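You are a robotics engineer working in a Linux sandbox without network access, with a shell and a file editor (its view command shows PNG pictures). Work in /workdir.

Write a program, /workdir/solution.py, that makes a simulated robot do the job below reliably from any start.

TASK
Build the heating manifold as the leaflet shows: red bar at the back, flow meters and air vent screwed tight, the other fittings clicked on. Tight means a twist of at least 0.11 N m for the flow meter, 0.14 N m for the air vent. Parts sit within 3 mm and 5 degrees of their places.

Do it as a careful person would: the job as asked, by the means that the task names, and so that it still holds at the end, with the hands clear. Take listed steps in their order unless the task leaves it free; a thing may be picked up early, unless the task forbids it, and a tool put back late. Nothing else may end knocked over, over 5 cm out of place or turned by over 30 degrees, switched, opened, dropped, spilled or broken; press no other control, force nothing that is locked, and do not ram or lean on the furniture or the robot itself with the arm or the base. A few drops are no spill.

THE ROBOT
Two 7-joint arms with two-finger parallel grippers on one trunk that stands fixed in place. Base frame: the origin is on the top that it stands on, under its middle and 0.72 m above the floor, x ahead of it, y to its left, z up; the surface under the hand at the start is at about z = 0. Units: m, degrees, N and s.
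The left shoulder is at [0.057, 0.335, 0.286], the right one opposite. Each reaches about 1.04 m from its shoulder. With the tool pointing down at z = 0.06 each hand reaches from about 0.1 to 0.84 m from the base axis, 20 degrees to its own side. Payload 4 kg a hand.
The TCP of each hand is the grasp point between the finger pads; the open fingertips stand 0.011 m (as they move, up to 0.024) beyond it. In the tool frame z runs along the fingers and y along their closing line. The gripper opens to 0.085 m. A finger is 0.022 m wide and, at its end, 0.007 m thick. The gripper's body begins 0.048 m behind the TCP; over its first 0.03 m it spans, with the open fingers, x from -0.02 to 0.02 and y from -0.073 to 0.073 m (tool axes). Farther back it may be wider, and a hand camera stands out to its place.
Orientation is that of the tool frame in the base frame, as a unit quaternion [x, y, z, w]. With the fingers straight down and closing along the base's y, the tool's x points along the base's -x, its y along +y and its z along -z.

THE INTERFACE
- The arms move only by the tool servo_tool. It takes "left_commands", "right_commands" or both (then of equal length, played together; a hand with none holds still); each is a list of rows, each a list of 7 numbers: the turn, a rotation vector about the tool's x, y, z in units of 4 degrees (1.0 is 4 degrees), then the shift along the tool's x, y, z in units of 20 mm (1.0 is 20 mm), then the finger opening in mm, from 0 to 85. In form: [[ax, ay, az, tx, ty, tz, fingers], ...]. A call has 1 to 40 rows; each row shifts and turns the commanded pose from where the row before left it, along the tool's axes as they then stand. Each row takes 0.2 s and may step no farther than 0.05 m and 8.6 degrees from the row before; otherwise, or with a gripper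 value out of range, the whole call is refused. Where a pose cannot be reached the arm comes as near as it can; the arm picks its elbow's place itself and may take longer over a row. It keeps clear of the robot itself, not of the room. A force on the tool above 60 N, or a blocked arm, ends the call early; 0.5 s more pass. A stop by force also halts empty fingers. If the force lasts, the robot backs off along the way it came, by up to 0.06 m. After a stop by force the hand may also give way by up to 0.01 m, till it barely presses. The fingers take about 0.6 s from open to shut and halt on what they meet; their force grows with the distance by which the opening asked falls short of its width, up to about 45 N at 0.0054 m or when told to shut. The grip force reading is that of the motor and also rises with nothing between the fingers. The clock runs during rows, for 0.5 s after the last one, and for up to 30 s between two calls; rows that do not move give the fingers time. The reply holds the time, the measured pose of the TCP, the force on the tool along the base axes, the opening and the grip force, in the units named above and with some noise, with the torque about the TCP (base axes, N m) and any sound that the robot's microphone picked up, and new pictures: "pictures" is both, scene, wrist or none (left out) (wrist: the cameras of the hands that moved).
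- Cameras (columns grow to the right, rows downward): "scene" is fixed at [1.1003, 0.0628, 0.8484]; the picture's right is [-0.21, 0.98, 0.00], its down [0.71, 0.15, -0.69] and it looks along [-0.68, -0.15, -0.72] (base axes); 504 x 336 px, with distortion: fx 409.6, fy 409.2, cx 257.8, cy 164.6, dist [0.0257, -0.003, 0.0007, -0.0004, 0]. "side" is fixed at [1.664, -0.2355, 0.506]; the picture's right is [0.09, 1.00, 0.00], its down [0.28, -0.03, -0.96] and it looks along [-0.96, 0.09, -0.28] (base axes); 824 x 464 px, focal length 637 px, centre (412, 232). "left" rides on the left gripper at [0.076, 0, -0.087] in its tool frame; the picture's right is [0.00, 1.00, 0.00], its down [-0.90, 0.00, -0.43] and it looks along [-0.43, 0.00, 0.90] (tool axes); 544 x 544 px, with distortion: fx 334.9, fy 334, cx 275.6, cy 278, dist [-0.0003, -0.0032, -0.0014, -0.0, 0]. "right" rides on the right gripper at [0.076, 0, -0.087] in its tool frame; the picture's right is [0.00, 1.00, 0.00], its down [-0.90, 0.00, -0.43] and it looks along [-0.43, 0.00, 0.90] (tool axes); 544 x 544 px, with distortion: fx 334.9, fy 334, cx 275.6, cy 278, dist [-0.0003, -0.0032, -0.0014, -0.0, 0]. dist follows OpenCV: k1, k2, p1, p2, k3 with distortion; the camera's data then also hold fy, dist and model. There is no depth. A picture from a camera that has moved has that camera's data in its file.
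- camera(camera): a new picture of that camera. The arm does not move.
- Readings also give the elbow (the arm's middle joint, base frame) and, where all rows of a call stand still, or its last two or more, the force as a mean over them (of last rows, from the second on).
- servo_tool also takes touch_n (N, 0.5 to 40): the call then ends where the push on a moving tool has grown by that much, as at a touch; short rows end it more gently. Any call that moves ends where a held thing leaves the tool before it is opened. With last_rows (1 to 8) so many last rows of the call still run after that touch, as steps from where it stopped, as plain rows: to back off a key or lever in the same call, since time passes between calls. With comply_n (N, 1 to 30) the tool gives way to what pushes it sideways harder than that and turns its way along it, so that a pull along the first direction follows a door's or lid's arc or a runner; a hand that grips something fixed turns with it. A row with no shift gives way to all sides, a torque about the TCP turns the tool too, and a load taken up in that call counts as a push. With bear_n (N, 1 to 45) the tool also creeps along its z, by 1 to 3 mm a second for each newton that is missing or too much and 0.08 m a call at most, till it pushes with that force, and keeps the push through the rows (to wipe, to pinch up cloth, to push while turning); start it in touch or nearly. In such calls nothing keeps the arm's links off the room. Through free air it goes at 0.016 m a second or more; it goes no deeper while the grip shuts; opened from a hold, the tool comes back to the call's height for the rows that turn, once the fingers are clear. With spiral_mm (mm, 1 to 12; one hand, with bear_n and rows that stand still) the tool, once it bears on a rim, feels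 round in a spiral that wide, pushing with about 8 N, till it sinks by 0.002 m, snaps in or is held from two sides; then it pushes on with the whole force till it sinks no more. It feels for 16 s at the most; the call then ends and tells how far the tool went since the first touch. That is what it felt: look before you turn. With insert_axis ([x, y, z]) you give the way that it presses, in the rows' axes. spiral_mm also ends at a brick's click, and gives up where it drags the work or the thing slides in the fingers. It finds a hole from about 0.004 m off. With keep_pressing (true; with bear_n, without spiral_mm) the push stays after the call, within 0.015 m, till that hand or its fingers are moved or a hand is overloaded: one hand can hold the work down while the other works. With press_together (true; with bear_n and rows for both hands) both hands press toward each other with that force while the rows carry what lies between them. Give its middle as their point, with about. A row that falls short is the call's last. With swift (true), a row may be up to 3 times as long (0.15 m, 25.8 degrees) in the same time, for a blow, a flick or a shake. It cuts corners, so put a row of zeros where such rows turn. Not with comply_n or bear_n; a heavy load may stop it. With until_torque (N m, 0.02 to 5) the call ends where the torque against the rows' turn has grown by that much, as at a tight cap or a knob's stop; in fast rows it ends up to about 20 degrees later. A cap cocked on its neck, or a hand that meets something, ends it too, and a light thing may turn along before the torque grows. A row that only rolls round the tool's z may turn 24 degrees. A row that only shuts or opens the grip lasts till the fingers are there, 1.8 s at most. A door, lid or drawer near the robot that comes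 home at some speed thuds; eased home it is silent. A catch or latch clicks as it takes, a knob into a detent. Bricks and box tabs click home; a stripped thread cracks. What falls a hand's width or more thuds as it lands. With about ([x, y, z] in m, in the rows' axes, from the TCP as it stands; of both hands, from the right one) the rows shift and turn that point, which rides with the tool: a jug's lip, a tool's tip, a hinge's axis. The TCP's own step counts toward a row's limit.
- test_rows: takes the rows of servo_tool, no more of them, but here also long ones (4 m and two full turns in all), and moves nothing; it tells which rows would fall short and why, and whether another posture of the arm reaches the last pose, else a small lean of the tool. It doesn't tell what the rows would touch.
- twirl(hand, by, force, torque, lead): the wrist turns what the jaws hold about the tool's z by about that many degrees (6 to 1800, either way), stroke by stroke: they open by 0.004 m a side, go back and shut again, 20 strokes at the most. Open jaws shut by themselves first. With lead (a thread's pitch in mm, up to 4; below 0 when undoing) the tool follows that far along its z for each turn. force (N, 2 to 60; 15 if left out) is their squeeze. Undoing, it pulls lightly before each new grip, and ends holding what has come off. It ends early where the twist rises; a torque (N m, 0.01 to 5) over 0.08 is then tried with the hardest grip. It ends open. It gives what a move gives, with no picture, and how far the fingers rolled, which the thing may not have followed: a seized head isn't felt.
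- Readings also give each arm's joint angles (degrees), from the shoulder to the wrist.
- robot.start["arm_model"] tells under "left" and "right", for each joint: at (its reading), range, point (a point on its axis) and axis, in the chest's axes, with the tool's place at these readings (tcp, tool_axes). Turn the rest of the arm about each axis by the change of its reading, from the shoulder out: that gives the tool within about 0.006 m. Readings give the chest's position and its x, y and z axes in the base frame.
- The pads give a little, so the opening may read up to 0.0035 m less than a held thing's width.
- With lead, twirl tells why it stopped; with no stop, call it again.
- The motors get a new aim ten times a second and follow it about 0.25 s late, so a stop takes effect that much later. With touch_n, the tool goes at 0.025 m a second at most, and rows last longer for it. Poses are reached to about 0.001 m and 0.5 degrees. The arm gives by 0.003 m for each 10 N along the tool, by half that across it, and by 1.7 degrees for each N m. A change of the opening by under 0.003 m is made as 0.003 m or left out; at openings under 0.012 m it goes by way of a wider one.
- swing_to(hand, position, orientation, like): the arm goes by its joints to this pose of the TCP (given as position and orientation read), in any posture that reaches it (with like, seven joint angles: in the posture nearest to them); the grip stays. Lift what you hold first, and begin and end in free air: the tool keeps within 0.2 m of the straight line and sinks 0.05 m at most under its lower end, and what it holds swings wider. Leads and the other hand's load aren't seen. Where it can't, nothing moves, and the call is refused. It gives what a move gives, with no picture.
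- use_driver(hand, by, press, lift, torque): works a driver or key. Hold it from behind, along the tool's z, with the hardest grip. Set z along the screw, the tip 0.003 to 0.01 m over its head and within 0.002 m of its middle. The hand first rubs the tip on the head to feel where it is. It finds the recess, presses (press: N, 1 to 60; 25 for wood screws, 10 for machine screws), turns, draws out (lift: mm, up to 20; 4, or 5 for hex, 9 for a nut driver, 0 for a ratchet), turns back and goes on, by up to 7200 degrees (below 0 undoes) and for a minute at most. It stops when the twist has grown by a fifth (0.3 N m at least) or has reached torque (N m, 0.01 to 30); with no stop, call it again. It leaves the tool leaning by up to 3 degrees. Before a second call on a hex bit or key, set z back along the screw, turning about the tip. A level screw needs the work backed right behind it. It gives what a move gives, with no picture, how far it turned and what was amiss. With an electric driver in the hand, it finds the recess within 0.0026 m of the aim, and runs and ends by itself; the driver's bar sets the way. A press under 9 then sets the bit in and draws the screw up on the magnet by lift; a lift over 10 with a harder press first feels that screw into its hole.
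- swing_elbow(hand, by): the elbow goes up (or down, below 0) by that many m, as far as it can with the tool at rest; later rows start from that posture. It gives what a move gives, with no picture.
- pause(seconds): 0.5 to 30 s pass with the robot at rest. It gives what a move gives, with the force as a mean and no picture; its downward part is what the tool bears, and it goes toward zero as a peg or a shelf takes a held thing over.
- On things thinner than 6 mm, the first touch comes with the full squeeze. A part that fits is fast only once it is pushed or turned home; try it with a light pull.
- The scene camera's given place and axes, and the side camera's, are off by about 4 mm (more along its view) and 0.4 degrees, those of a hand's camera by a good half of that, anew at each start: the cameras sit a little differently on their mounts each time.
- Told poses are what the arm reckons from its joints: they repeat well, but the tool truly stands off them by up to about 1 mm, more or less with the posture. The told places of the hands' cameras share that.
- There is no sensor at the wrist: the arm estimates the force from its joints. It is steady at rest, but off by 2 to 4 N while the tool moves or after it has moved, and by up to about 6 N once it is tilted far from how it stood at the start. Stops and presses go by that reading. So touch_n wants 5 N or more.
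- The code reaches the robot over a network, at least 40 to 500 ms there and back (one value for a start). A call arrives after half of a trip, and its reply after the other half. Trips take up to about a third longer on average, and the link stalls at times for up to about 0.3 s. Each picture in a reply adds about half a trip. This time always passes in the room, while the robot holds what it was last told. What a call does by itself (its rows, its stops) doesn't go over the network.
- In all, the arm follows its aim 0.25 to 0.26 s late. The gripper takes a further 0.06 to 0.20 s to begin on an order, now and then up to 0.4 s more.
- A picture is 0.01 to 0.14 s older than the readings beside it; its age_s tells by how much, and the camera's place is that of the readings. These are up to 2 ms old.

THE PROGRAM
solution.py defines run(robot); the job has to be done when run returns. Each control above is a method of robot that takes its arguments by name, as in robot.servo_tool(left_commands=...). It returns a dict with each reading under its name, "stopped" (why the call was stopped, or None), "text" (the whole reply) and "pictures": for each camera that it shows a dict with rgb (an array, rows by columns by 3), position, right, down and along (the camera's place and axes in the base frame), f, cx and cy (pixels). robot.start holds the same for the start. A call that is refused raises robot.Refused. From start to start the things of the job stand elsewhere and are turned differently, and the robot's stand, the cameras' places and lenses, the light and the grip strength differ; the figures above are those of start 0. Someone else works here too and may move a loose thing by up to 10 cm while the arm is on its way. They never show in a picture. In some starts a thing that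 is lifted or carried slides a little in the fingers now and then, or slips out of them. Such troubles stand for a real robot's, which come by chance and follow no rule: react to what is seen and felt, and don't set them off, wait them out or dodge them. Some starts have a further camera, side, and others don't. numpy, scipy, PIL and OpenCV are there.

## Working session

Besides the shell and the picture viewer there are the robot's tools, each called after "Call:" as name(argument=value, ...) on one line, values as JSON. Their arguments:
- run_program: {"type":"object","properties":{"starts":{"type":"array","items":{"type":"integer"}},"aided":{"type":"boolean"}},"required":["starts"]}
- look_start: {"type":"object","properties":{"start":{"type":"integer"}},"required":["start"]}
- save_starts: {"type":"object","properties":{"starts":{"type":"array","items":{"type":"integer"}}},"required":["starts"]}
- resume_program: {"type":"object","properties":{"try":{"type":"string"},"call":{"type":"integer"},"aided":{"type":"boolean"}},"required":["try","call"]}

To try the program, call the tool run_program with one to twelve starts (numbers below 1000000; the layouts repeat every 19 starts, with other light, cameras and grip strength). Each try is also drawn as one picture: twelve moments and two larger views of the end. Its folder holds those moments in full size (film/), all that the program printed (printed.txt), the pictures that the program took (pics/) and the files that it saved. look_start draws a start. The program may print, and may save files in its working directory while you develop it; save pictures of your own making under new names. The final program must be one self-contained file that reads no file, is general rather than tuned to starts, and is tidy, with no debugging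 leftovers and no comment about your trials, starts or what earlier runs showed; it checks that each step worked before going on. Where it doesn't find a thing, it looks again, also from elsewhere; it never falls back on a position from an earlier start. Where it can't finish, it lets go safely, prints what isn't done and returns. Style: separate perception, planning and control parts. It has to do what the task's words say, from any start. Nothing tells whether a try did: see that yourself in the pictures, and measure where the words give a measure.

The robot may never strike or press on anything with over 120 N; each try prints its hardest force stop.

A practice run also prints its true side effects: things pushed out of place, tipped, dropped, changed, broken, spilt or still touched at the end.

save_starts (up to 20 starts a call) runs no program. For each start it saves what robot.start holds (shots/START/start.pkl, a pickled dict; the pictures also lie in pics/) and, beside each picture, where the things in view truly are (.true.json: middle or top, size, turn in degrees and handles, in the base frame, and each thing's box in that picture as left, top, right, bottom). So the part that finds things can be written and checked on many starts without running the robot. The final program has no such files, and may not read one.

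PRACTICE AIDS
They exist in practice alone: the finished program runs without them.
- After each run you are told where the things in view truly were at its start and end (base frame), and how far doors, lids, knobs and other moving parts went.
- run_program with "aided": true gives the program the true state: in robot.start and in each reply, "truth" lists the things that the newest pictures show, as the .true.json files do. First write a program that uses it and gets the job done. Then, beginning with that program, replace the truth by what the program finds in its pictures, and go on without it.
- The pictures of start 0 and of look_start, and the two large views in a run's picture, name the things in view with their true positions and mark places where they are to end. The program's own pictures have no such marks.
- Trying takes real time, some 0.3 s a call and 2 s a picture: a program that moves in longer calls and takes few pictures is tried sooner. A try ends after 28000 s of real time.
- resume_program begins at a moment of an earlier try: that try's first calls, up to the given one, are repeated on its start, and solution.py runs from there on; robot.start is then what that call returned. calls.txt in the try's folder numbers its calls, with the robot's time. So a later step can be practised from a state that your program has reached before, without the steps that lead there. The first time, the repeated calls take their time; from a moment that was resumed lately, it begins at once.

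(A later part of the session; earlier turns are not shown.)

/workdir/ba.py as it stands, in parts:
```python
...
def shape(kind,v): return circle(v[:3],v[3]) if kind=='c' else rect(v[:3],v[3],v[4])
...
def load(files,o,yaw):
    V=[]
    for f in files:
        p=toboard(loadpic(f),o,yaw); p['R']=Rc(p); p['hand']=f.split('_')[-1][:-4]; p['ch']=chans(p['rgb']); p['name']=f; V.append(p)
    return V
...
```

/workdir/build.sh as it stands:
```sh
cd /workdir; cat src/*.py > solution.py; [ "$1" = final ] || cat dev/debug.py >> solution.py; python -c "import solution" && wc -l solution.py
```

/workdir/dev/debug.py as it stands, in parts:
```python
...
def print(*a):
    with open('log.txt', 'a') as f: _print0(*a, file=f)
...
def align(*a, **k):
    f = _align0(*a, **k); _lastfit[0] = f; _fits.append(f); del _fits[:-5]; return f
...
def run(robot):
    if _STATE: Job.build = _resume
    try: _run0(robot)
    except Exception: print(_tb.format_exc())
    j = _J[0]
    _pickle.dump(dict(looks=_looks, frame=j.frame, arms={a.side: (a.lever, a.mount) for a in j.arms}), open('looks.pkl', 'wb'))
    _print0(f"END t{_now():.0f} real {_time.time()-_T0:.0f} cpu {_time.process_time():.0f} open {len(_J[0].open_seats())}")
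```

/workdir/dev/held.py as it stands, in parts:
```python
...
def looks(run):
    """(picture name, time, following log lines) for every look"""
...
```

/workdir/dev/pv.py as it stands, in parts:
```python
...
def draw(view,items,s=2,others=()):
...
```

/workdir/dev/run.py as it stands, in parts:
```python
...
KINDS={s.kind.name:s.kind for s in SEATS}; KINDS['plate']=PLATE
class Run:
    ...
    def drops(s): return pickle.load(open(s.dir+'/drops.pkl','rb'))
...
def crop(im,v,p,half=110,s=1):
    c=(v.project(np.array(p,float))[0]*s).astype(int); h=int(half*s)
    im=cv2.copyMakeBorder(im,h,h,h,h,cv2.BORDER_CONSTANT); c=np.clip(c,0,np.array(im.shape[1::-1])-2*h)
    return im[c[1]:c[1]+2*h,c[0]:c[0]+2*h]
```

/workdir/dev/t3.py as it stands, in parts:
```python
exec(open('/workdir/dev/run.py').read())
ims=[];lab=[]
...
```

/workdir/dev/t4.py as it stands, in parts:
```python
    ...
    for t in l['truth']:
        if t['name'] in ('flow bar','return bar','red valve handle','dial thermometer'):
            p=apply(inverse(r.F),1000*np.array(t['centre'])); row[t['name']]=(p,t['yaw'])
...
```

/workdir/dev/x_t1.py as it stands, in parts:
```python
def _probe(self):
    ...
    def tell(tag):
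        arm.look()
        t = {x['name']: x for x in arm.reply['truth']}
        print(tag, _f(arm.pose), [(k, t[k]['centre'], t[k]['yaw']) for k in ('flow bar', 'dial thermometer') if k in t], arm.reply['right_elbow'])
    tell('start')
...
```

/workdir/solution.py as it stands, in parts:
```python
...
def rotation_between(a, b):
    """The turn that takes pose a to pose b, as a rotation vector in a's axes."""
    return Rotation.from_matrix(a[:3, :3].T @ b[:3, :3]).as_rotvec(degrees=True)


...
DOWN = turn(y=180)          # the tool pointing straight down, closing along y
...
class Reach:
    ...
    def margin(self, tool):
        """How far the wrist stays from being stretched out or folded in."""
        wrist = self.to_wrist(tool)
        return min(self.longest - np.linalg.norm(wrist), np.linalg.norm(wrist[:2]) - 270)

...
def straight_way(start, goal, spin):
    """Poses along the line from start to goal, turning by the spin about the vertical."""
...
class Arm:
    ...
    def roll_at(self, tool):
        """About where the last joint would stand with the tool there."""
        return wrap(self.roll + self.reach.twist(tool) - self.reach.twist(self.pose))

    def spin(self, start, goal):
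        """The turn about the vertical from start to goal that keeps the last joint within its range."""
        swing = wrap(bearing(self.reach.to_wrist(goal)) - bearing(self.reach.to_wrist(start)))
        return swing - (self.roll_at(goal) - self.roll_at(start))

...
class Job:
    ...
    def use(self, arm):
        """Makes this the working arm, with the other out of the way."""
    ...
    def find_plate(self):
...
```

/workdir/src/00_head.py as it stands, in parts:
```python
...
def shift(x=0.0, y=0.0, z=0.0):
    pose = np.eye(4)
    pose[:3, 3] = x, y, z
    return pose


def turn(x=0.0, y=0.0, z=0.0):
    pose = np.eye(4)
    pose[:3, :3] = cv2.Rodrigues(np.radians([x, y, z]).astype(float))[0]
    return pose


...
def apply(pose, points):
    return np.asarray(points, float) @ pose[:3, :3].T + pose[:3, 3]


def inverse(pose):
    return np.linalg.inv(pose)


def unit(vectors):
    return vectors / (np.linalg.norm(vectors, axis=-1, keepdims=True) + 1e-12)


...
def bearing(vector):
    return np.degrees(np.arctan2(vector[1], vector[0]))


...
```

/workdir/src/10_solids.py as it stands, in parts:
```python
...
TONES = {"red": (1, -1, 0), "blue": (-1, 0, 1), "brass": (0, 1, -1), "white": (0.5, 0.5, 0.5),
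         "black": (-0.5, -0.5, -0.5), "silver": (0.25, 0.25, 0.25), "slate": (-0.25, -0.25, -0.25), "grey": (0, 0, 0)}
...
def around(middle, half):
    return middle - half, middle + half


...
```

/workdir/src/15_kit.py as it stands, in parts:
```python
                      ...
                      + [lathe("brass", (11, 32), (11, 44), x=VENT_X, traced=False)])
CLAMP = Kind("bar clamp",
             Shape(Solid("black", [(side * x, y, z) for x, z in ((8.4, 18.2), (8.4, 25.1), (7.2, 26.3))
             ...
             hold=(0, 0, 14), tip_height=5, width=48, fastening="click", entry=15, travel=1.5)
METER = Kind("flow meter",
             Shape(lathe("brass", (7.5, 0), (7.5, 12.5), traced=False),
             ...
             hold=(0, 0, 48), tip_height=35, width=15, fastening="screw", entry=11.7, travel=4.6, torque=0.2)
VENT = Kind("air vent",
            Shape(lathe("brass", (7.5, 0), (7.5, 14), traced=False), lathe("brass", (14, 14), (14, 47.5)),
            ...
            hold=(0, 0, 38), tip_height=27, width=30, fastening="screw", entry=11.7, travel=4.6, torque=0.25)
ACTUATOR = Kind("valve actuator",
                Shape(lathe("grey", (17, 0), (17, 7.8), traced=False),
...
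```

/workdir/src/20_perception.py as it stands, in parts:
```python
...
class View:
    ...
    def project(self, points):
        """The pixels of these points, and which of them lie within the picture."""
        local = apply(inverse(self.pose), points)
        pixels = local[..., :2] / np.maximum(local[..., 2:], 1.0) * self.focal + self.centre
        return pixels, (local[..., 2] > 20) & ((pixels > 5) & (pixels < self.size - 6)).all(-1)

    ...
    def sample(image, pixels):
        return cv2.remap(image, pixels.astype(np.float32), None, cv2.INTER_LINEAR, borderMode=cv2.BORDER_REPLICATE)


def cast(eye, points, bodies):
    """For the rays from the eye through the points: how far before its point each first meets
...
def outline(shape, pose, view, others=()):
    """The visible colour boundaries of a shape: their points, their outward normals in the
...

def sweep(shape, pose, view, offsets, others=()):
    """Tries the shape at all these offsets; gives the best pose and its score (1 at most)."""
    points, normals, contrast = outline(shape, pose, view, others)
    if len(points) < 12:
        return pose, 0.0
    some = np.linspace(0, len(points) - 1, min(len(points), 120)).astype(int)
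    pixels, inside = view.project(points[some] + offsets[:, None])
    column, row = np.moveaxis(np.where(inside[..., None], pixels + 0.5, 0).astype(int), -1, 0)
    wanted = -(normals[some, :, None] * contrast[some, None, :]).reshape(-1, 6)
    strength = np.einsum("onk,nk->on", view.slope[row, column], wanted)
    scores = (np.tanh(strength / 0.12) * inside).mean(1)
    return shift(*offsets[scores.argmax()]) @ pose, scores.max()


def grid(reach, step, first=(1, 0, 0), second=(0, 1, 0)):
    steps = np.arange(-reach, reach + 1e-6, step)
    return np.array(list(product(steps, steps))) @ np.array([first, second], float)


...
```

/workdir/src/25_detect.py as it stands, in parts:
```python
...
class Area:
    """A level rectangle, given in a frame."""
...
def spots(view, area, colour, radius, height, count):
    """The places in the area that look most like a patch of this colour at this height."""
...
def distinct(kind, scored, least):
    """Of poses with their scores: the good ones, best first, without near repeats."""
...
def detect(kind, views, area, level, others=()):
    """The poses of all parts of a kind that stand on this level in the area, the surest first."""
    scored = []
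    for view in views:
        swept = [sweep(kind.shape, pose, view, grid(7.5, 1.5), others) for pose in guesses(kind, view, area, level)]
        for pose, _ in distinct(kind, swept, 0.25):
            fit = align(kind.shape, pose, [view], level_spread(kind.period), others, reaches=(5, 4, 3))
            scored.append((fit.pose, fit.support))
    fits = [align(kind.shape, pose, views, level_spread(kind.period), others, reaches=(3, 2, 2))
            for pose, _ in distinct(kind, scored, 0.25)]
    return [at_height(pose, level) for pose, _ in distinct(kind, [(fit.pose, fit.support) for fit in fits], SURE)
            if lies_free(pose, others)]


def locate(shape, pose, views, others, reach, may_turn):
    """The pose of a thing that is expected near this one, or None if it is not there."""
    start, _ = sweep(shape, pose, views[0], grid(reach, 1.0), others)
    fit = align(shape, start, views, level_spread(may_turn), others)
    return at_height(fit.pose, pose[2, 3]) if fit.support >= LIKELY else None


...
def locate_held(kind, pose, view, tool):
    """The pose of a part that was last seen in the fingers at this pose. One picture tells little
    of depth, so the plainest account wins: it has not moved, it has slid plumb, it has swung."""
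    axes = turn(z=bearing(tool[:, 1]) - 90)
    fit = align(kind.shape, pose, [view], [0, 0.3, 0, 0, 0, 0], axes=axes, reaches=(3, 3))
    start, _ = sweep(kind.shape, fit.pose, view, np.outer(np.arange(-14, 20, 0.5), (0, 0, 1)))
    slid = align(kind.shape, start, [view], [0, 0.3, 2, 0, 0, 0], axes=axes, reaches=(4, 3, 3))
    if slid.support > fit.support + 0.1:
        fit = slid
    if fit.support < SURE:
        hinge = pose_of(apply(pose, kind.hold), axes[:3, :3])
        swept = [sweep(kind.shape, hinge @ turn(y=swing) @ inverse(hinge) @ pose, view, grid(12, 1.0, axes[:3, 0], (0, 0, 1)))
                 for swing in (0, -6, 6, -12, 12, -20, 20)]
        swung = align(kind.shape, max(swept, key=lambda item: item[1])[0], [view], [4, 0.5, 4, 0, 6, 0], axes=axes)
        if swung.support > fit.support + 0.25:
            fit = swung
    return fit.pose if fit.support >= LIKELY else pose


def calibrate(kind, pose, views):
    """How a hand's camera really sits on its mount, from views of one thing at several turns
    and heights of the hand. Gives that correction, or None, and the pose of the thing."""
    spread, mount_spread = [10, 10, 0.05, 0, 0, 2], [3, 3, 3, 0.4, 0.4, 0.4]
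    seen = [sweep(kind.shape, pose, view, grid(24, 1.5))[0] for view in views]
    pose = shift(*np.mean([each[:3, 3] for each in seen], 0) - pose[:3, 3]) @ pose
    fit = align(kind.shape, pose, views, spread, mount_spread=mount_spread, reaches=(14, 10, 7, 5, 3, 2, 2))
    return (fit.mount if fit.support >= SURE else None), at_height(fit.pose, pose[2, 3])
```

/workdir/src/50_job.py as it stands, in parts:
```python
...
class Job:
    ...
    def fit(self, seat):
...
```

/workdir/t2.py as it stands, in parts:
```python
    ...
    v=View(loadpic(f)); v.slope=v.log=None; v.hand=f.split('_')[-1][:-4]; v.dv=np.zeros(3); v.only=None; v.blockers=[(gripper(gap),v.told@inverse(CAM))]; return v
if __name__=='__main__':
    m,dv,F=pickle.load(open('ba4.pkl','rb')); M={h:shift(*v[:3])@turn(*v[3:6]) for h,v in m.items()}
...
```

```bash
cd /workdir && cp -r src src_022 && python - <<'E'
import re
p='src/20_perception.py'; s=open(p).read()
old=s[s.index('def sweep('):s.index('def grid(')]
new='''def sweep(shape, pose, views, offsets, others=()):
    """Tries the shape at all these offsets; gives the best pose and its score (1 at most)."""
    scores = np.zeros(len(offsets))
    for view in views:
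        points, normals, contrast = outline(shape, pose, view, others)
        if len(points) < 12:
            continue
        some = np.linspace(0, len(points) - 1, min(len(points), 120)).astype(int)
        pixels, inside = view.project(points[some] + offsets[:, None])
        column, row = np.moveaxis(np.where(inside[..., None], pixels + 0.5, 0).astype(int), -1, 0)
        wanted = -(normals[some, :, None] * contrast[some, None, :]).reshape(-1, 6)
        strength = np.einsum("onk,nk->on", view.slope[row, column], wanted)
        scores += (np.tanh(strength / 0.12) * inside).mean(1) / len(views)
    return (shift(*offsets[scores.argmax()]) @ pose if scores.any() else pose), scores.max()


'''
s=s.replace(old,new); open(p,'w').write(s)
p='src/25_detect.py'; s=open(p).read()
s=s.replace('sweep(kind.shape, pose, view, grid(7.5','sweep(kind.shape, pose, [view], grid(7.5').replace('sweep(shape, pose, views[0], grid','sweep(shape, pose, views[:1], grid').replace('sweep(kind.shape, fit.pose, view, np','sweep(kind.shape, fit.pose, [view], np').replace('@ pose, view, grid(12','@ pose, [view], grid(12').replace('sweep(kind.shape, pose, view, grid(24','sweep(kind.shape, pose, [view], grid(24')
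open(p,'w').write(s)
E
grep -n "sweep(" src/*.py | cut -c1-150
cat > dev/fall.py <<'E'
exec(open('/workdir/dev/run.py').read())
from scipy.ndimage import maximum_filter
BODY={'bar clamp':[('black',12,(0,0,18))],'flow meter':[('red',14,(0,0,20))],'air vent':[('brass',16,(0,0,36))],'valve actuator':[('white',20,(0,0,26))],
 'dial thermometer':[('white',19,(0,0,24))],'red valve handle':[('red',10,(0,0,10))],'blue valve handle':[('blue',10,(0,0,10))],
 'flow bar':[('red',10,(x,0,16)) for x in (-125.2,125.2)],'return bar':[('blue',10,(x,0,16)) for x in (-125.2,125.2)]}
AX={k:(1,0,0) if 'handle' in k or k.endswith(' bar') else (0,1,0) for k in BODY}
def samples():
    for rn in ['021_start0','021_start4','021_start2','021_start16']+[f'024_start{i}' for i in (0,4,2,16,1,6,3,5)]:
        R=Run(rn); prev=[]
        for k,d in enumerate(R.drops()):
            tr={}
            for i in range(3):
                for x in R.looks[d['first']+i]['truth'] or []:
                    if x['name']==d['kind']: tr[tuple(x['centre'])]=x
            T=[(1000*np.array(c),x['tilt']) for c,x in tr.items() if not any(n==d['kind'] and np.linalg.norm((p[:3,3]-1000*np.array(c))[:2])<6 for n,p in d['parts'])]
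            yield rn,k,R,d,T
def patches(views, area, colour, radius, count, others):
    step=radius/4; heights=np.arange(8,125,7.)
    x,y=np.meshgrid(np.arange(*area.xs,step),np.arange(*area.ys,step))
    points=apply(area.frame,np.stack([np.stack([x,y,np.full_like(x,z)],-1) for z in heights]))
    S=[]
    for view in views:
        tone=view.log@np.float32(TONES[colour]); L=[]
        for layer in points:
            pixels,inside=view.project(layer)
            t=view.sample(tone,pixels)
            inner,outer=(cv2.GaussianBlur(t,(0,0),share*radius/step) for share in (0.5,1.3))
            L.append((inner-outer)*inside)
        S.append(L)
    S=np.sort(np.array(S),0)[-2:].min(0)
    peaks=(S==maximum_filter(S,5))&(S>0.03)
    P=points[peaks][np.argsort(-S[peaks])]; sc=np.sort(S[peaks])[::-1]
    P=P[:200]; sc=sc[:200]
    free=np.ones(len(P),int)*0
    for view in views:
        hid,tone=cast(view.pose[:3,3],P,[*others,*view.blockers])
        free+=(hid<0)|False
    keep=free>=2
    return P[keep][:count],sc[keep][:count]
if __name__=='__main__':
    for rn,k,R,d,T in samples():
        kind=KINDS[d['kind']]; views=[R.view(d['first']+i) for i in range(3)]
        others=[(KINDS[n].shape,p) for n,p in d['parts']]
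        c=apply(inverse(R.F),d['spot']); h=250 if len(BODY[kind.name])>1 else 160
        t=time.time()
        P,sc=patches(views,Area(R.F,around(c[0],h),around(c[1],h)),*BODY[kind.name][0][:2],30,others)
        out=[]
        for cc,tilt in T:
            dd=np.linalg.norm(P-cc,axis=1) if len(P) else np.array([999])
            i=np.flatnonzero(dd<22)
            out.append(f"t{tilt}:"+(f"#{i[0]}/{len(P)} d{dd[i[0]]:.0f}" if len(i) else f"none({dd.min():.0f})"))
        print(rn[9:],k,kind.name[:9],*out,end=' | ')
E
python dev/fall.py
```

```text
src/20_perception.py:74:def sweep(shape, pose, views, offsets, others=()):
src/25_detect.py:62:        swept = [sweep(kind.shape, pose, [view], grid(7.5, 1.5), others) for pose in guesses(kind, view, area, level)]
src/25_detect.py:74:    start, _ = sweep(shape, pose, views[:1], grid(reach, 1.0), others)
src/25_detect.py:90:    start, _ = sweep(kind.shape, fit.pose, [view], np.outer(np.arange(-14, 20, 0.5), (0, 0, 1)))
src/25_detect.py:96:        swept = [sweep(kind.shape, hinge @ turn(y=swing) @ inverse(hinge) @ pose, [view], grid(12, 1.0, axes[:3, 0], (0, 0, 1)))
src/25_detect.py:108:    seen = [sweep(kind.shape, pose, [view], grid(24, 1.5))[0] for view in views]
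0 0 bar clamp t0:none(26) | 0 1 bar clamp t0:none(183) t0:#7/30 d17 | 0 2 bar clamp t0:none(239) t0:none(33) t0:none(22) | 0 3 bar clamp t0:#4/30 d19 t0:none(79) t0:#1/30 d20 t0:none(51) | 0 4 flow mete t115:#0/29 d11 | 0 5 flow mete t100:#1/30 d12 t115:#0/30 d6 | 0 6 flow mete t99:#0/29 d12 t99:#1/29 d14 t115:#2/29 d6 | 0 7 flow mete t99:#1/28 d9 t99:#0/28 d9 t0:none(43) t115:#2/28 d9 | 0 8 air vent | 0 9 valve act t90:none(26) | 0 10 valve act t170:none(47) t90:none(49) | 0 11 valve act t0:none(39) t170:#0/30 d11 t90:#2/30 d6 | 0 12 valve act t0:none(37) t0:none(27) t170:#3/30 d19 t90:#1/30 d20 | 0 13 dial ther | 0 14 dial ther t0:#4/30 d4 | 0 15 red valve t0:#0/30 d4 | 4 0 bar clamp t90:none(29) | 4 1 bar clamp t90:none(245) t0:#7/30 d16 | 4 2 bar clamp t90:none(215) t0:#4/30 d14 t90:#0/30 d16 | 4 3 flow mete t0:none(23) | 4 4 flow mete t100:#0/30 d15 t0:none(28) | 4 5 flow mete t100:none(122) t0:none(42) t0:none(30) | 4 6 flow mete t100:none(169) t0:none(37) t100:#0/28 d12 t0:none(62) | 4 7 air vent | 4 8 valve act t0:none(37) | 4 9 valve act t0:none(35) t0:#7/30 d19 | 4 10 valve act t90:#0/30 d19 t0:#3/30 d15 t0:#11/30 d19 | 4 11 valve act t32:#0/30 d15 t90:none(25) t0:none(62) t0:none(129) | 4 12 dial ther | 4 13 dial ther t36:#5/30 d16 | 4 14 red valve t0:#0/30 d2 | 4 15 blue valv | 2 0 bar clamp t0:#16/30 d11 | 2 1 bar clamp t0:none(51) t151:#0/30 d14 | 2 2 bar clamp t0:none(27) t151:#0/30 d18 t0:#21/30 d7 | 2 3 bar clamp t0:#18/30 d17 t0:#28/30 d16 t151:#0/30 d17 t0:none(24) | 2 4 flow mete t0:none(44) | 2 5 flow mete t99:#0/21 d13 t100:#1/21 d6 | 2 6 flow mete t99:#1/21 d12 t0:#3/21 d15 t100:#0/21 d11 t100:#2/21 d18 | 2 7 air vent | 2 8 valve act t90:#0/30 d13 | 2 9 valve act t0:none(30) t90:#0/30 d11 | 2 10 valve act t90:#11/30 d5 t0:none(27) t90:#0/30 d10 | 2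 11 valve act t0:none(37) t90:#8/30 d19 t0:none(24) t90:#2/30 d17 | 2 12 dial ther | 2 13 dial ther t0:#1/30 d5 | 2 14 red valve t90:#0/30 d6 | 2 15 blue valv | 16 0 bar clamp t0:#23/30 d9 | 16 1 bar clamp t0:#0/30 d18 t0:#13/30 d22 | 16 2 bar clamp t0:none(24) t0:#5/30 d14 t0:#13/30 d20 | 16 3 bar clamp t0:#8/30 d20 t0:#1/30 d20 t0:#13/30 d10 t0:#5/30 d12 | 16 4 flow mete t19:none(29) | 16 5 flow mete t100:#1/30 d14 t19:#0/30 d22 | 16 6 flow mete t100:#0/30 d17 t5:none(43) t19:none(37) | 16 7 flow mete t100:none(54) t5:none(35) t122:#0/27 d7 t29:none(30) | 16 8 air vent | 16 9 valve act t0:none(37) | 16 10 valve act t0:#4/30 d14 t0:#18/30 d8 | 16 11 valve act t47:#3/30 d21 t0:none(43) t0:none(37) | 16 12 valve act t0:none(38) t0:#17/30 d15 t0:#9/30 d11 t0:#18/30 d9 | 16 13 dial ther | 16 14 dial ther t0:#2/30 d6 | 16 15 red valve t90:#0/30 d17 | 16 16 blue valv | 0 0 flow bar t74:#12/30 d22 | 0 1 return ba t135:none(33) | 4 0 flow bar t67:none(23) | 4 1 return ba t45:#26/30 d15 | 16 0 return ba t68:none(29) | 1 0 flow bar t72:none(28) | 6 0 return ba t54:none(51) | 3 0 flow bar t57:none(23) | 5 0 flow bar t52:none(23) | 5 1 return ba t90:none(823) | 
```

```bash
cd /workdir && cat > dev/fall2.py <<'E'
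__name__='x'
exec(open('/workdir/dev/fall.py').read())
def unexplained(view, points, others):
    return points[cast(view.pose[:3,3], points, [*others,*view.blockers])[0] < 10] if len(points) else points
def attitudes(kind):
    axis=np.array(AX[kind.name])
    for tilt in range(0,181,20):
        count = 24 if kind.period else max(1,round(24*np.sin(np.radians(tilt))))
        for yaw in np.arange(count)*360/count:
            yield turn(z=yaw)@turn(*tilt*axis)
def fallen_guesses(kind, view, area, height, others):
    marks=BODY[kind.name]; colour,radius,_=marks[0]; places=np.array([m[2] for m in marks],float)
    found=unexplained(view,spots(view,area,colour,radius,height,60),others)
    if len(marks)==1:
        return [[shift(*s)@a@shift(*-places[0]) for a in attitudes(kind)] for s in found[:5]]
    span=np.linalg.norm(places[1]-places[0])
    return [[shift(*(a+b)/2)@turn(z=bearing(b-a))@turn(x=roll)@shift(*-places.mean(0)) for roll in range(0,360,15)] for a,b in product(found[:10],repeat=2) if abs(np.linalg.norm(b-a)/span-1)<0.12]
def detect_fallen(kind,views,area,others,log=None):
    fits=[]
    for view in views:
        for height in HEIGHTS:
          for poses in fallen_guesses(kind,view,area,height,others):
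            swept=sorted((sweep(kind.shape,p,[view],grid(9,1.5)) for p in poses),key=lambda x:-x[1])[:4]
            for p,s in swept:
                if s<0.2: continue
                f=align(kind.shape,p,[view],[5,5,5,10,10,10],others,reaches=(5,4,3))
                if f.support<0.2: continue
                ray=unit(apply(f.pose,kind.shape.centre)-view.pose[:3,3])
                p2,s2=sweep(kind.shape,f.pose,views,np.outer(np.arange(-50,40,1.5),ray),others)
                f2=align(kind.shape,p2,views,[5,5,5,10,10,10],others,reaches=(5,4,3,2,2))
                fits.append((f2.pose,f2.support,s,f.support))
    return fits
HEIGHTS=[38]
res={}
part=int(sys.argv[1])
for n,(rn,k,R,d,T) in enumerate(samples()):
    if n%2!=part: continue
    kind=KINDS[d['kind']]; views=[R.view(d['first']+i) for i in range(3)]
    others=[(KINDS[n].shape,p) for n,p in d['parts']]
    c=apply(inverse(R.F),d['spot']); h=250 if len(BODY[kind.name])>1 else 160
    t=time.time()
    fits=detect_fallen(kind,views,Area(R.F,around(c[0],h),around(c[1],h)),others)
    best=distinct(kind,[(f[0],f[1]) for f in fits],0.15)
    res[rn,k]=(best,T,time.time()-t)
    pickle.dump(res,open(f'/workdir/v/fall{part}.pkl','wb'))
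E
cat > dev/fall3.py <<'E'
exec(open('/workdir/dev/run.py').read())
res={}
for p in (0,1): res.update(pickle.load(open(f'/workdir/v/fall{p}.pkl','rb')))
runs={}
for (rn,k),(best,T,t) in sorted(res.items()):
    R=runs.setdefault(rn,None) or Run(rn); runs[rn]=R; d=R.drops()[k]; kind=KINDS[d['kind']]
    if len(sys.argv)>1 and sys.argv[1] not in kind.name: continue
    out=[]
    for pose,s in best[:4]:
        if s<0.25 and out: break
        c=apply(pose,(-32.2,0,20) if kind.name.endswith(' bar') else (0,0,kind.shape.height/2)); tilt=np.degrees(np.arccos(np.clip(pose[2,2],-1,1)))
        m=[(np.linalg.norm(c-cc),tt) for cc,tt in T]; m=min(m) if m else (999,0)
        out.append(f"{s:.2f}/t{tilt:.0f}"+(f"({m[1]},d{m[0]:.0f})" if m[0]<20 else "?"))
    print(rn[9:],k,kind.name[:9],f"{t:.0f}s",[tt for _,tt in T],*out)
E
export OMP_NUM_THREADS=1 OPENBLAS_NUM_THREADS=1; (timeout 570 python dev/fall2.py 0 & timeout 570 python dev/fall2.py 1; wait); python dev/fall3.py
```

```text
Traceback (most recent call last):
  File "/workdir/dev/fall2.py", line 2, in <module>
    exec(open('/workdir/dev/fall.py').read())
    ~~~~^^^^^^^^^^^^^^^^^^^^^^^^^^^^^^^^^^^^^
  File "<string>", line 1, in <module>
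  File "<string>", line 1, in <module>
  File "<string>", line 4, in <module>
  File "/workdir/src/30_planning.py", line 116, in <module>
    @dataclass
     ^^^^^^^^^
AttributeError: 'NoneType' object has no attribute '__dict__'. Did you mean: '__dir__'?
Traceback (most recent call last):
  File "/workdir/dev/fall2.py", line 2, in <module>
    exec(open('/workdir/dev/fall.py').read())
    ~~~~^^^^^^^^^^^^^^^^^^^^^^^^^^^^^^^^^^^^^
  File "<string>", line 1, in <module>
  File "<string>", line 1, in <module>
  File "<string>", line 4, in <module>
  File "/workdir/src/30_planning.py", line 116, in <module>
    @dataclass
     ^^^^^^^^^
AttributeError: 'NoneType' object has no attribute '__dict__'. Did you mean: '__dir__'?
Traceback (most recent call last):
  File "/workdir/dev/fall3.py", line 3, in <module>
    for p in (0,1): res.update(pickle.load(open(f'/workdir/v/fall{p}.pkl','rb')))
                                           ~~~~^^^^^^^^^^^^^^^^^^^^^^^^^^^^^^^^
FileNotFoundError: [Errno 2] No such file or directory: '/workdir/v/fall0.pkl'
```

```bash
cd /workdir && sed -i "1d" dev/fall2.py && sed -i "s/if __name__=='__main__':/if 0:/" dev/fall.py; export OMP_NUM_THREADS=1 OPENBLAS_NUM_THREADS=1; (timeout 560 python dev/fall2.py 0 & timeout 560 python dev/fall2.py 1; wait) 2>&1 | tail -5; python dev/fall3.py
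```

```text
0 0 bar clamp 17s [0] 0.50/t23? 0.47/t170? 0.46/t135? 0.34/t178?
0 1 bar clamp 15s [0, 0] 0.95/t0(0,d1) 0.93/t0? 0.92/t0? 0.74/t173?
0 2 bar clamp 16s [0, 0, 0] 0.93/t0? 0.92/t0(0,d1) 0.89/t1(0,d1) 0.65/t152?
0 3 bar clamp 18s [0, 0, 0, 0] 0.93/t1(0,d1) 0.67/t168? 0.67/t177(0,d17) 0.60/t173?
0 4 flow mete 9s [115] 0.91/t115(115,d1) 0.83/t0? 0.82/t0? 0.48/t180?
0 5 flow mete 11s [100, 115] 0.90/t114(115,d1) 0.86/t100(100,d1) 0.80/t1? 0.57/t58?
0 6 flow mete 8s [99, 99, 115] 0.88/t114(115,d1) 0.86/t100(99,d1) 0.79/t0? 0.70/t100(99,d1)
0 7 flow mete 9s [99, 99, 0, 115] 0.89/t114(115,d1) 0.85/t0(0,d1) 0.80/t100(99,d1) 0.73/t100(99,d2)
0 8 air vent 6s [] 0.64/t0?
0 9 valve act 13s [90] 0.66/t93(90,d2) 0.33/t110? 0.30/t162? 0.28/t108?
0 10 valve act 14s [170, 90] 0.85/t170(170,d1) 0.27/t79?
0 11 valve act 12s [0, 170, 90] 0.89/t170(170,d2) 0.83/t90(90,d1) 0.67/t126? 0.46/t100?
0 12 valve act 11s [0, 0, 170, 90] 0.89/t170(170,d2) 0.87/t90(90,d1) 0.55/t155? 0.44/t99?
0 13 dial ther 7s [] 0.76/t140? 0.76/t169? 0.66/t172? 0.35/t168?
0 14 dial ther 9s [0] 0.77/t163(0,d18) 0.72/t142? 0.67/t142? 0.33/t170?
0 15 red valve 9s [0] 0.21/t23?
16 0 bar clamp 16s [0] 0.58/t152? 0.54/t166? 0.49/t121? 0.49/t137?
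16 1 bar clamp 14s [0, 0] 0.83/t1(0,d1) 0.82/t178? 0.66/t8(0,d1) 0.61/t153?
16 2 bar clamp 16s [0, 0, 0] 0.94/t0? 0.59/t169? 0.43/t27? 0.42/t125(0,d15)
16 3 bar clamp 18s [0, 0, 0, 0] 0.83/t0(0,d1) 0.60/t172? 0.52/t174? 0.52/t1(0,d13)
16 4 flow mete 9s [19] 0.86/t19(19,d1) 0.80/t0? 0.61/t161? 0.44/t178?
16 5 flow mete 8s [100, 19] 0.87/t19(19,d1) 0.81/t101(100,d1) 0.71/t0? 0.57/t103?
16 6 flow mete 8s [100, 5, 19] 0.86/t19(19,d1) 0.86/t0? 0.84/t6(5,d1) 0.81/t99(100,d0)
16 7 flow mete 8s [100, 5, 122, 29] 0.88/t121(122,d0) 0.84/t29(29,d0) 0.79/t5(5,d1) 0.75/t98(100,d1)
16 8 air vent 7s [] 0.68/t0?
16 9 valve act 8s [0] 0.95/t0(0,d1) 0.52/t141? 0.44/t99? 0.44/t115?
16 10 valve act 7s [0, 0] 0.94/t0(0,d1) 0.92/t0(0,d1) 0.52/t141? 0.44/t129?
16 11 valve act 8s [47, 0, 0] 0.81/t0(0,d1) 0.75/t133(47,d1) 0.44/t117(0,d18) 0.38/t150?
16 12 valve act 9s [0, 0, 0, 0] 0.92/t0(0,d1) 0.92/t0(0,d1) 0.91/t0(0,d1) 0.42/t155?
16 13 dial ther 7s [] 0.37/t168? 0.36/t108? 0.35/t70? 0.34/t170?
16 14 dial ther 8s [0] 0.75/t170(0,d19) 0.45/t90? 0.40/t142? 0.36/t101?
16 15 red valve 9s [90] 0.70/t91(90,d2) 0.38/t26? 0.35/t161? 0.34/t46?
16 16 blue valv 11s [] 0.85/t12? 0.32/t142? 0.28/t151? 0.27/t36?
2 0 bar clamp 15s [0] 0.71/t180? 0.57/t151? 0.54/t150? 0.48/t160?
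2 1 bar clamp 15s [0, 151] 0.78/t151(151,d2) 0.62/t143? 0.57/t144? 0.42/t170?
2 2 bar clamp 16s [0, 151, 0] 0.86/t152(151,d1) 0.48/t165? 0.46/t155? 0.43/t144?
2 3 bar clamp 16s [0, 0, 151, 0] 0.88/t152(151,d1) 0.50/t162? 0.42/t150(0,d6) 0.41/t87?
2 4 flow mete 8s [0] 0.80/t0(0,d1) 0.73/t0? 0.50/t179? 0.50/t179?
2 5 flow mete 8s [99, 100] 0.85/t100(99,d1) 0.79/t100(100,d1) 0.49/t154(99,d15) 0.45/t80?
2 6 flow mete 8s [99, 0, 100, 100] 0.88/t100(100,d1) 0.85/t100(99,d0) 0.71/t100(100,d1) 0.71/t0(0,d1)
2 7 air vent 6s [] 0.62/t1? 0.30/t59? 0.26/t38?
2 8 valve act 8s [90] 0.81/t90(90,d0) 0.36/t130? 0.34/t117? 0.32/t136?
2 9 valve act 8s [0, 90] 0.92/t0(0,d1) 0.83/t90(90,d1) 0.43/t148? 0.37/t141(90,d15)
2 10 valve act 9s [90, 0, 90] 0.90/t0(0,d1) 0.83/t89(90,d0) 0.81/t91(90,d0) 0.57/t95?
2 11 valve act 9s [0, 90, 0, 90] 0.92/t0(0,d1) 0.78/t90(90,d1) 0.78/t90(90,d1) 0.51/t137(90,d16)
2 12 dial ther 8s [] 0.70/t154? 0.67/t149? 0.40/t146? 0.30/t156?
2 13 dial ther 7s [0] 0.68/t164(0,d17) 0.43/t114? 0.33/t86? 0.33/t152?
2 14 red valve 9s [90] 0.75/t86(90,d1) 0.49/t16?
2 15 blue valv 10s [] 0.76/t90? 0.27/t151?
4 0 bar clamp 15s [90] 0.57/t169? 0.44/t144? 0.36/t159? 0.35/t159?
4 1 bar clamp 17s [90, 0] 0.93/t1(0,d0) 0.91/t1? 0.90/t0? 0.67/t150?
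4 2 bar clamp 14s [90, 0, 90] 0.94/t0(0,d1) 0.89/t2? 0.52/t93(90,d2) 0.44/t174?
4 3 flow mete 8s [0] 0.91/t0(0,d1) 0.34/t121? 0.32/t39? 0.32/t71?
4 4 flow mete 8s [100, 0] 0.88/t101(100,d1) 0.87/t0(0,d1) 0.35/t124? 0.31/t5?
4 5 flow mete 7s [100, 0, 0] 0.86/t0(0,d1) 0.85/t0? 0.49/t178? 0.42/t173?
4 6 flow mete 10s [100, 0, 100, 0] 0.87/t0(0,d1) 0.84/t100(100,d0) 0.50/t173? 0.35/t36?
4 7 air vent 6s [] 0.59/t88?
4 8 valve act 8s [0] 0.94/t0(0,d1) 0.34/t91? 0.32/t108(0,d14) 0.32/t125(0,d19)
4 9 valve act 9s [0, 0] 0.93/t0(0,d1) 0.93/t0(0,d1) 0.46/t123(0,d20) 0.44/t128?
4 10 valve act 9s [90, 0, 0] 0.95/t0(0,d1) 0.94/t0(0,d1) 0.83/t83(90,d2) 0.53/t130?
4 11 valve act 8s [32, 90, 0, 0] 0.91/t148(32,d1) 0.56/t128(90,d2) 0.55/t90? 0.48/t170?
4 12 dial ther 8s [] 0.75/t147? 0.59/t172? 0.45/t145? 0.45/t129?
4 13 dial ther 8s [36] 0.79/t173? 0.75/t132? 0.64/t120? 0.64/t37(36,d1)
4 14 red valve 9s [0] 0.83/t0(0,d1)
4 15 blue valv 9s [] 0.79/t0? 0.29/t144? 0.26/t148?
0 0 flow bar 14s [74] 0.82/t164(74,d6) 0.37/t146? 0.33/t141?
0 1 return ba 7s [135] 0.76/t137? 0.28/t1?
1 0 flow bar 8s [72] 0.77/t162? 0.49/t159?
16 0 return ba 13s [68] 0.26/t157? 0.26/t136?
3 0 flow bar 6s [57] 0.71/t147?
4 0 flow bar 4s [67] 0.71/t66(67,d1) 0.35/t163?
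4 1 return ba 7s [45] 0.78/t45(45,d1) 0.38/t15? 0.29/t136?
5 0 flow bar 11s [52] 0.64/t51(52,d1) 0.34/t146? 0.29/t138(52,d18)
5 1 return ba 8s [90] 0.44/t136? 0.34/t40? 0.29/t134?
6 0 return ba 12s [54] 0.79/t54(54,d2) 0.42/t16? 0.35/t160(54,d13) 0.31/t163?
```

```bash
cd /workdir && cat > dev/fall4.py <<'E'
exec(open('/workdir/dev/run.py').read())
res={}
for p in (0,1): res.update(pickle.load(open(f'/workdir/v/fall{p}.pkl','rb')))
ims=[]
for a in sys.argv[1:]:
    rn,k,j=a.split(','); rn=('024' if rn[0]=='b' else '021')+'_start'+rn.lstrip('b'); k=int(k)
    R=Run(rn); d=R.drops()[k]; kind=KINDS[d['kind']]; pose,s=res[rn,k][0][int(j)]
    views=[R.view(d['first']+i) for i in range(3)]
    c=apply(pose,kind.shape.centre); others=[(KINDS[n].shape,p) for n,p in d['parts']]
    v=max(views,key=lambda v:len(outline(kind.shape,pose,v,others)[0]))
    h=160 if kind.name.endswith(' bar') else 50; sc=100/h
    im=crop(draw(v,[(kind.shape,pose)],sc,others),v,c,h,sc); im=cv2.resize(im,(200,200)); cv2.putText(im,f"{a} {s:.2f}",(3,14),0,0.5,(0,255,255),1); ims.append(im)
while len(ims)%6: ims.append(np.zeros_like(ims[0]))
cv2.imwrite('/workdir/v/a.png',np.vstack([np.hstack(ims[i:i+6]) for i in range(0,len(ims),6)]))
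E
python dev/fall4.py 0,0,0 0,1,3 0,3,1 2,0,0 2,0,1 16,1,1 16,0,0 4,0,0 4,2,2 2,1,0 0,11,2 0,12,2 4,11,0 16,11,1 4,11,1 0,13,0 0,13,1 0,13,2 4,13,0 4,13,3 4,12,0 2,12,0 16,4,2 4,7,0
```

```text
(no output)
```

View /workdir/v/a.png

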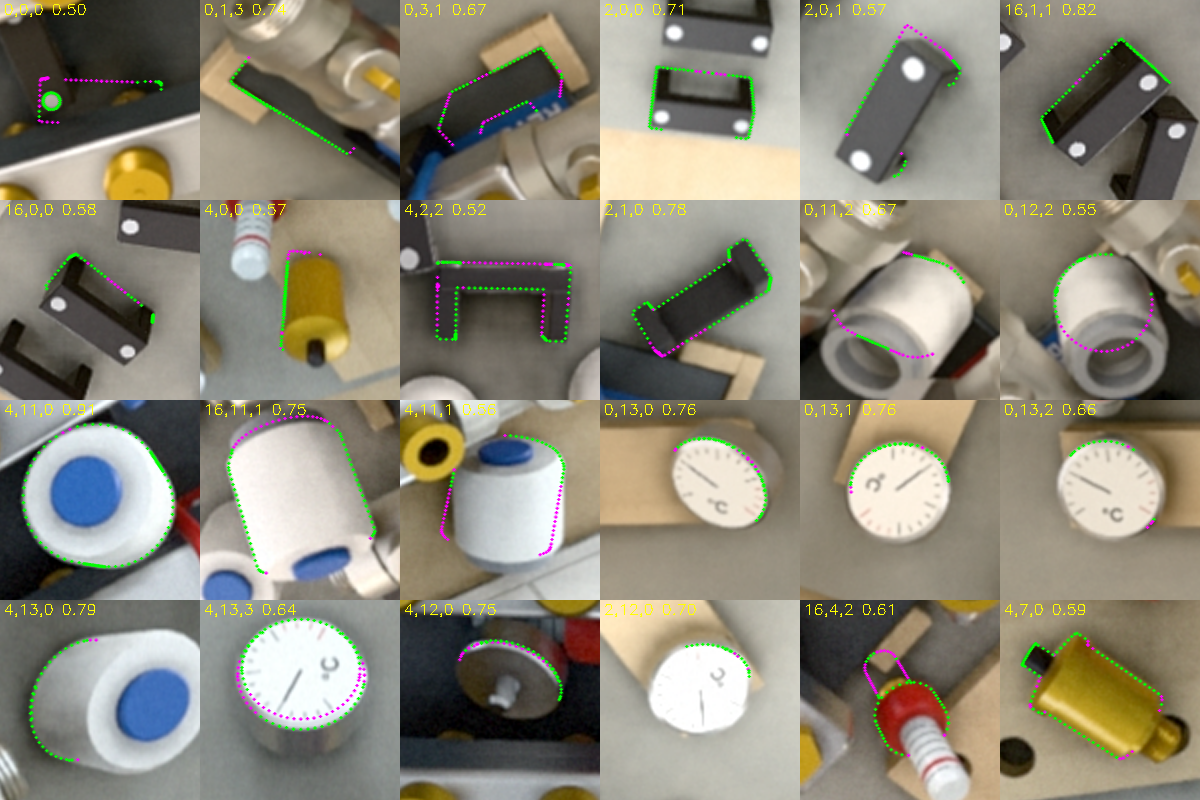

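```bash
cd /workdir && cat > dev/x_lean.py <<'E'

def _lean(self):
    self.find_plate()
    for arm in self.arms:
        arm.mount = np.eye(4); self.use(arm)
        first = True
        for spot in [(-300, -40), (0, -130), (250, -40)]:
          for lean in (35, -55):
            out = []
            for yaw in range(0, 360, 30):
                goal = shift(*apply(self.frame, (*spot, 45)))
                goal = goal @ turn(z=bearing(goal[:3, 3] - arm.reach.shoulder) + yaw + (180 if lean < 0 else 0)) @ DOWN @ turn(y=lean)
                above = shift(z=90) @ goal
                way = straight_way(arm.pose, above, arm.spin(arm.pose, above))
                way = way[::max(1, len(way) // 12)] + [above, shift(z=45) @ goal, goal]
                rows, last = [], arm.pose
                for p in way:
                    rows.append([*(rotation_between(last, p) / 4).tolist(), *((p - last)[:3, 3] @ last[:3, :3] / 20).tolist(), 85.0]); last = p
                t = _time.time()
                r = self.robot.test_rows(**{arm.side + '_commands': rows})
                if first or (yaw == 90 and spot[0] == 0): print({k: v for k, v in r.items() if k != 'pictures'}, _time.time() - t); first = False
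                out.append(f"{yaw}:m{arm.reach.margin(goal):.0f},r{arm.roll_at(goal):.0f},{r['text'][:0]}" + ('OK' if 'short' not in r['text'] else 'X' + ''.join(sorted(set(__import__('re').findall(r'joint (\d) at', r['text']))))))
            print(arm.side, spot, lean, 'out', np.round(goal[:3, 2] @ unit((goal[:3, 3] - arm.reach.shoulder) * (1, 1, 0)), 2), 'camz', round(goal[2, 0], 2), *out)
Job.build = _lean
E
sh build.sh && cat dev/x_lean.py >> solution.py
```

```text
1345 solution.py
```

Call:
run_program(starts=[0], aided=true)

```text
start 0: the program ran to its end; ended at 51 s after 152 calls; force stops 0; side effects: none; picture: runs/025_start0/film.png
truly, at the start (base frame, m): flow bar middle [0.447, 0.009, 0.056], turned 135.0 degrees; return bar middle [0.498, 0.06, 0.056], turned 135.0 degrees; bar clamp middle [0.608, -0.17, 0.031], turned 135.0 degrees; bar clamp middle [0.642, -0.204, 0.031], turned 135.0 degrees; bar clamp middle [0.676, -0.238, 0.031], turned 135.0 degrees; bar clamp middle [0.71, -0.272, 0.031], turned 135.0 degrees; flow meter middle [0.152, 0.067, 0.052], turned 135.0 degrees; valve actuator middle [0.494, -0.277, 0.044], turned 135.0 degrees; flow meter middle [0.108, 0.111, 0.052], turned 135.0 degrees; valve actuator middle [0.547, -0.33, 0.044], turned 135.0 degrees; flow meter middle [0.064, 0.155, 0.052], turned 135.0 degrees; valve actuator middle [0.547, -0.224, 0.044], turned 135.0 degrees; flow meter middle [0.2, 0.115, 0.052], turned 135.0 degrees; valve actuator middle [0.6, -0.277, 0.044], turned 135.0 degrees; dial thermometer middle [0.265, 0.187, 0.033], turned 135.0 degrees; red valve handle middle [0.675, -0.124, 0.028], turned 135.0 degrees
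truly, at the end (base frame, m): flow bar middle [0.447, 0.009, 0.056], turned 135.0 degrees; return bar middle [0.498, 0.06, 0.056], turned 135.0 degrees; bar clamp middle [0.608, -0.17, 0.031], turned 135.0 degrees; bar clamp middle [0.642, -0.204, 0.031], turned 135.0 degrees; bar clamp middle [0.676, -0.238, 0.031], turned 135.0 degrees; bar clamp middle [0.71, -0.272, 0.031], turned 135.0 degrees; flow meter middle [0.152, 0.067, 0.052], turned 135.0 degrees; valve actuator middle [0.494, -0.277, 0.044], turned 135.0 degrees; flow meter middle [0.108, 0.111, 0.052], turned 135.0 degrees; valve actuator middle [0.547, -0.33, 0.044], turned 135.0 degrees; flow meter middle [0.064, 0.155, 0.052], turned 135.0 degrees; valve actuator middle [0.547, -0.224, 0.044], turned 135.0 degrees; flow meter middle [0.2, 0.115, 0.052], turned 135.0 degrees; valve actuator middle [0.6, -0.277, 0.044], turned 135.0 degrees; dial thermometer middle [0.265, 0.187, 0.033], turned 135.0 degrees; red valve handle middle [0.675, -0.124, 0.028], turned 135.0 degrees
END t46 real 60 cpu 2 open 19
```

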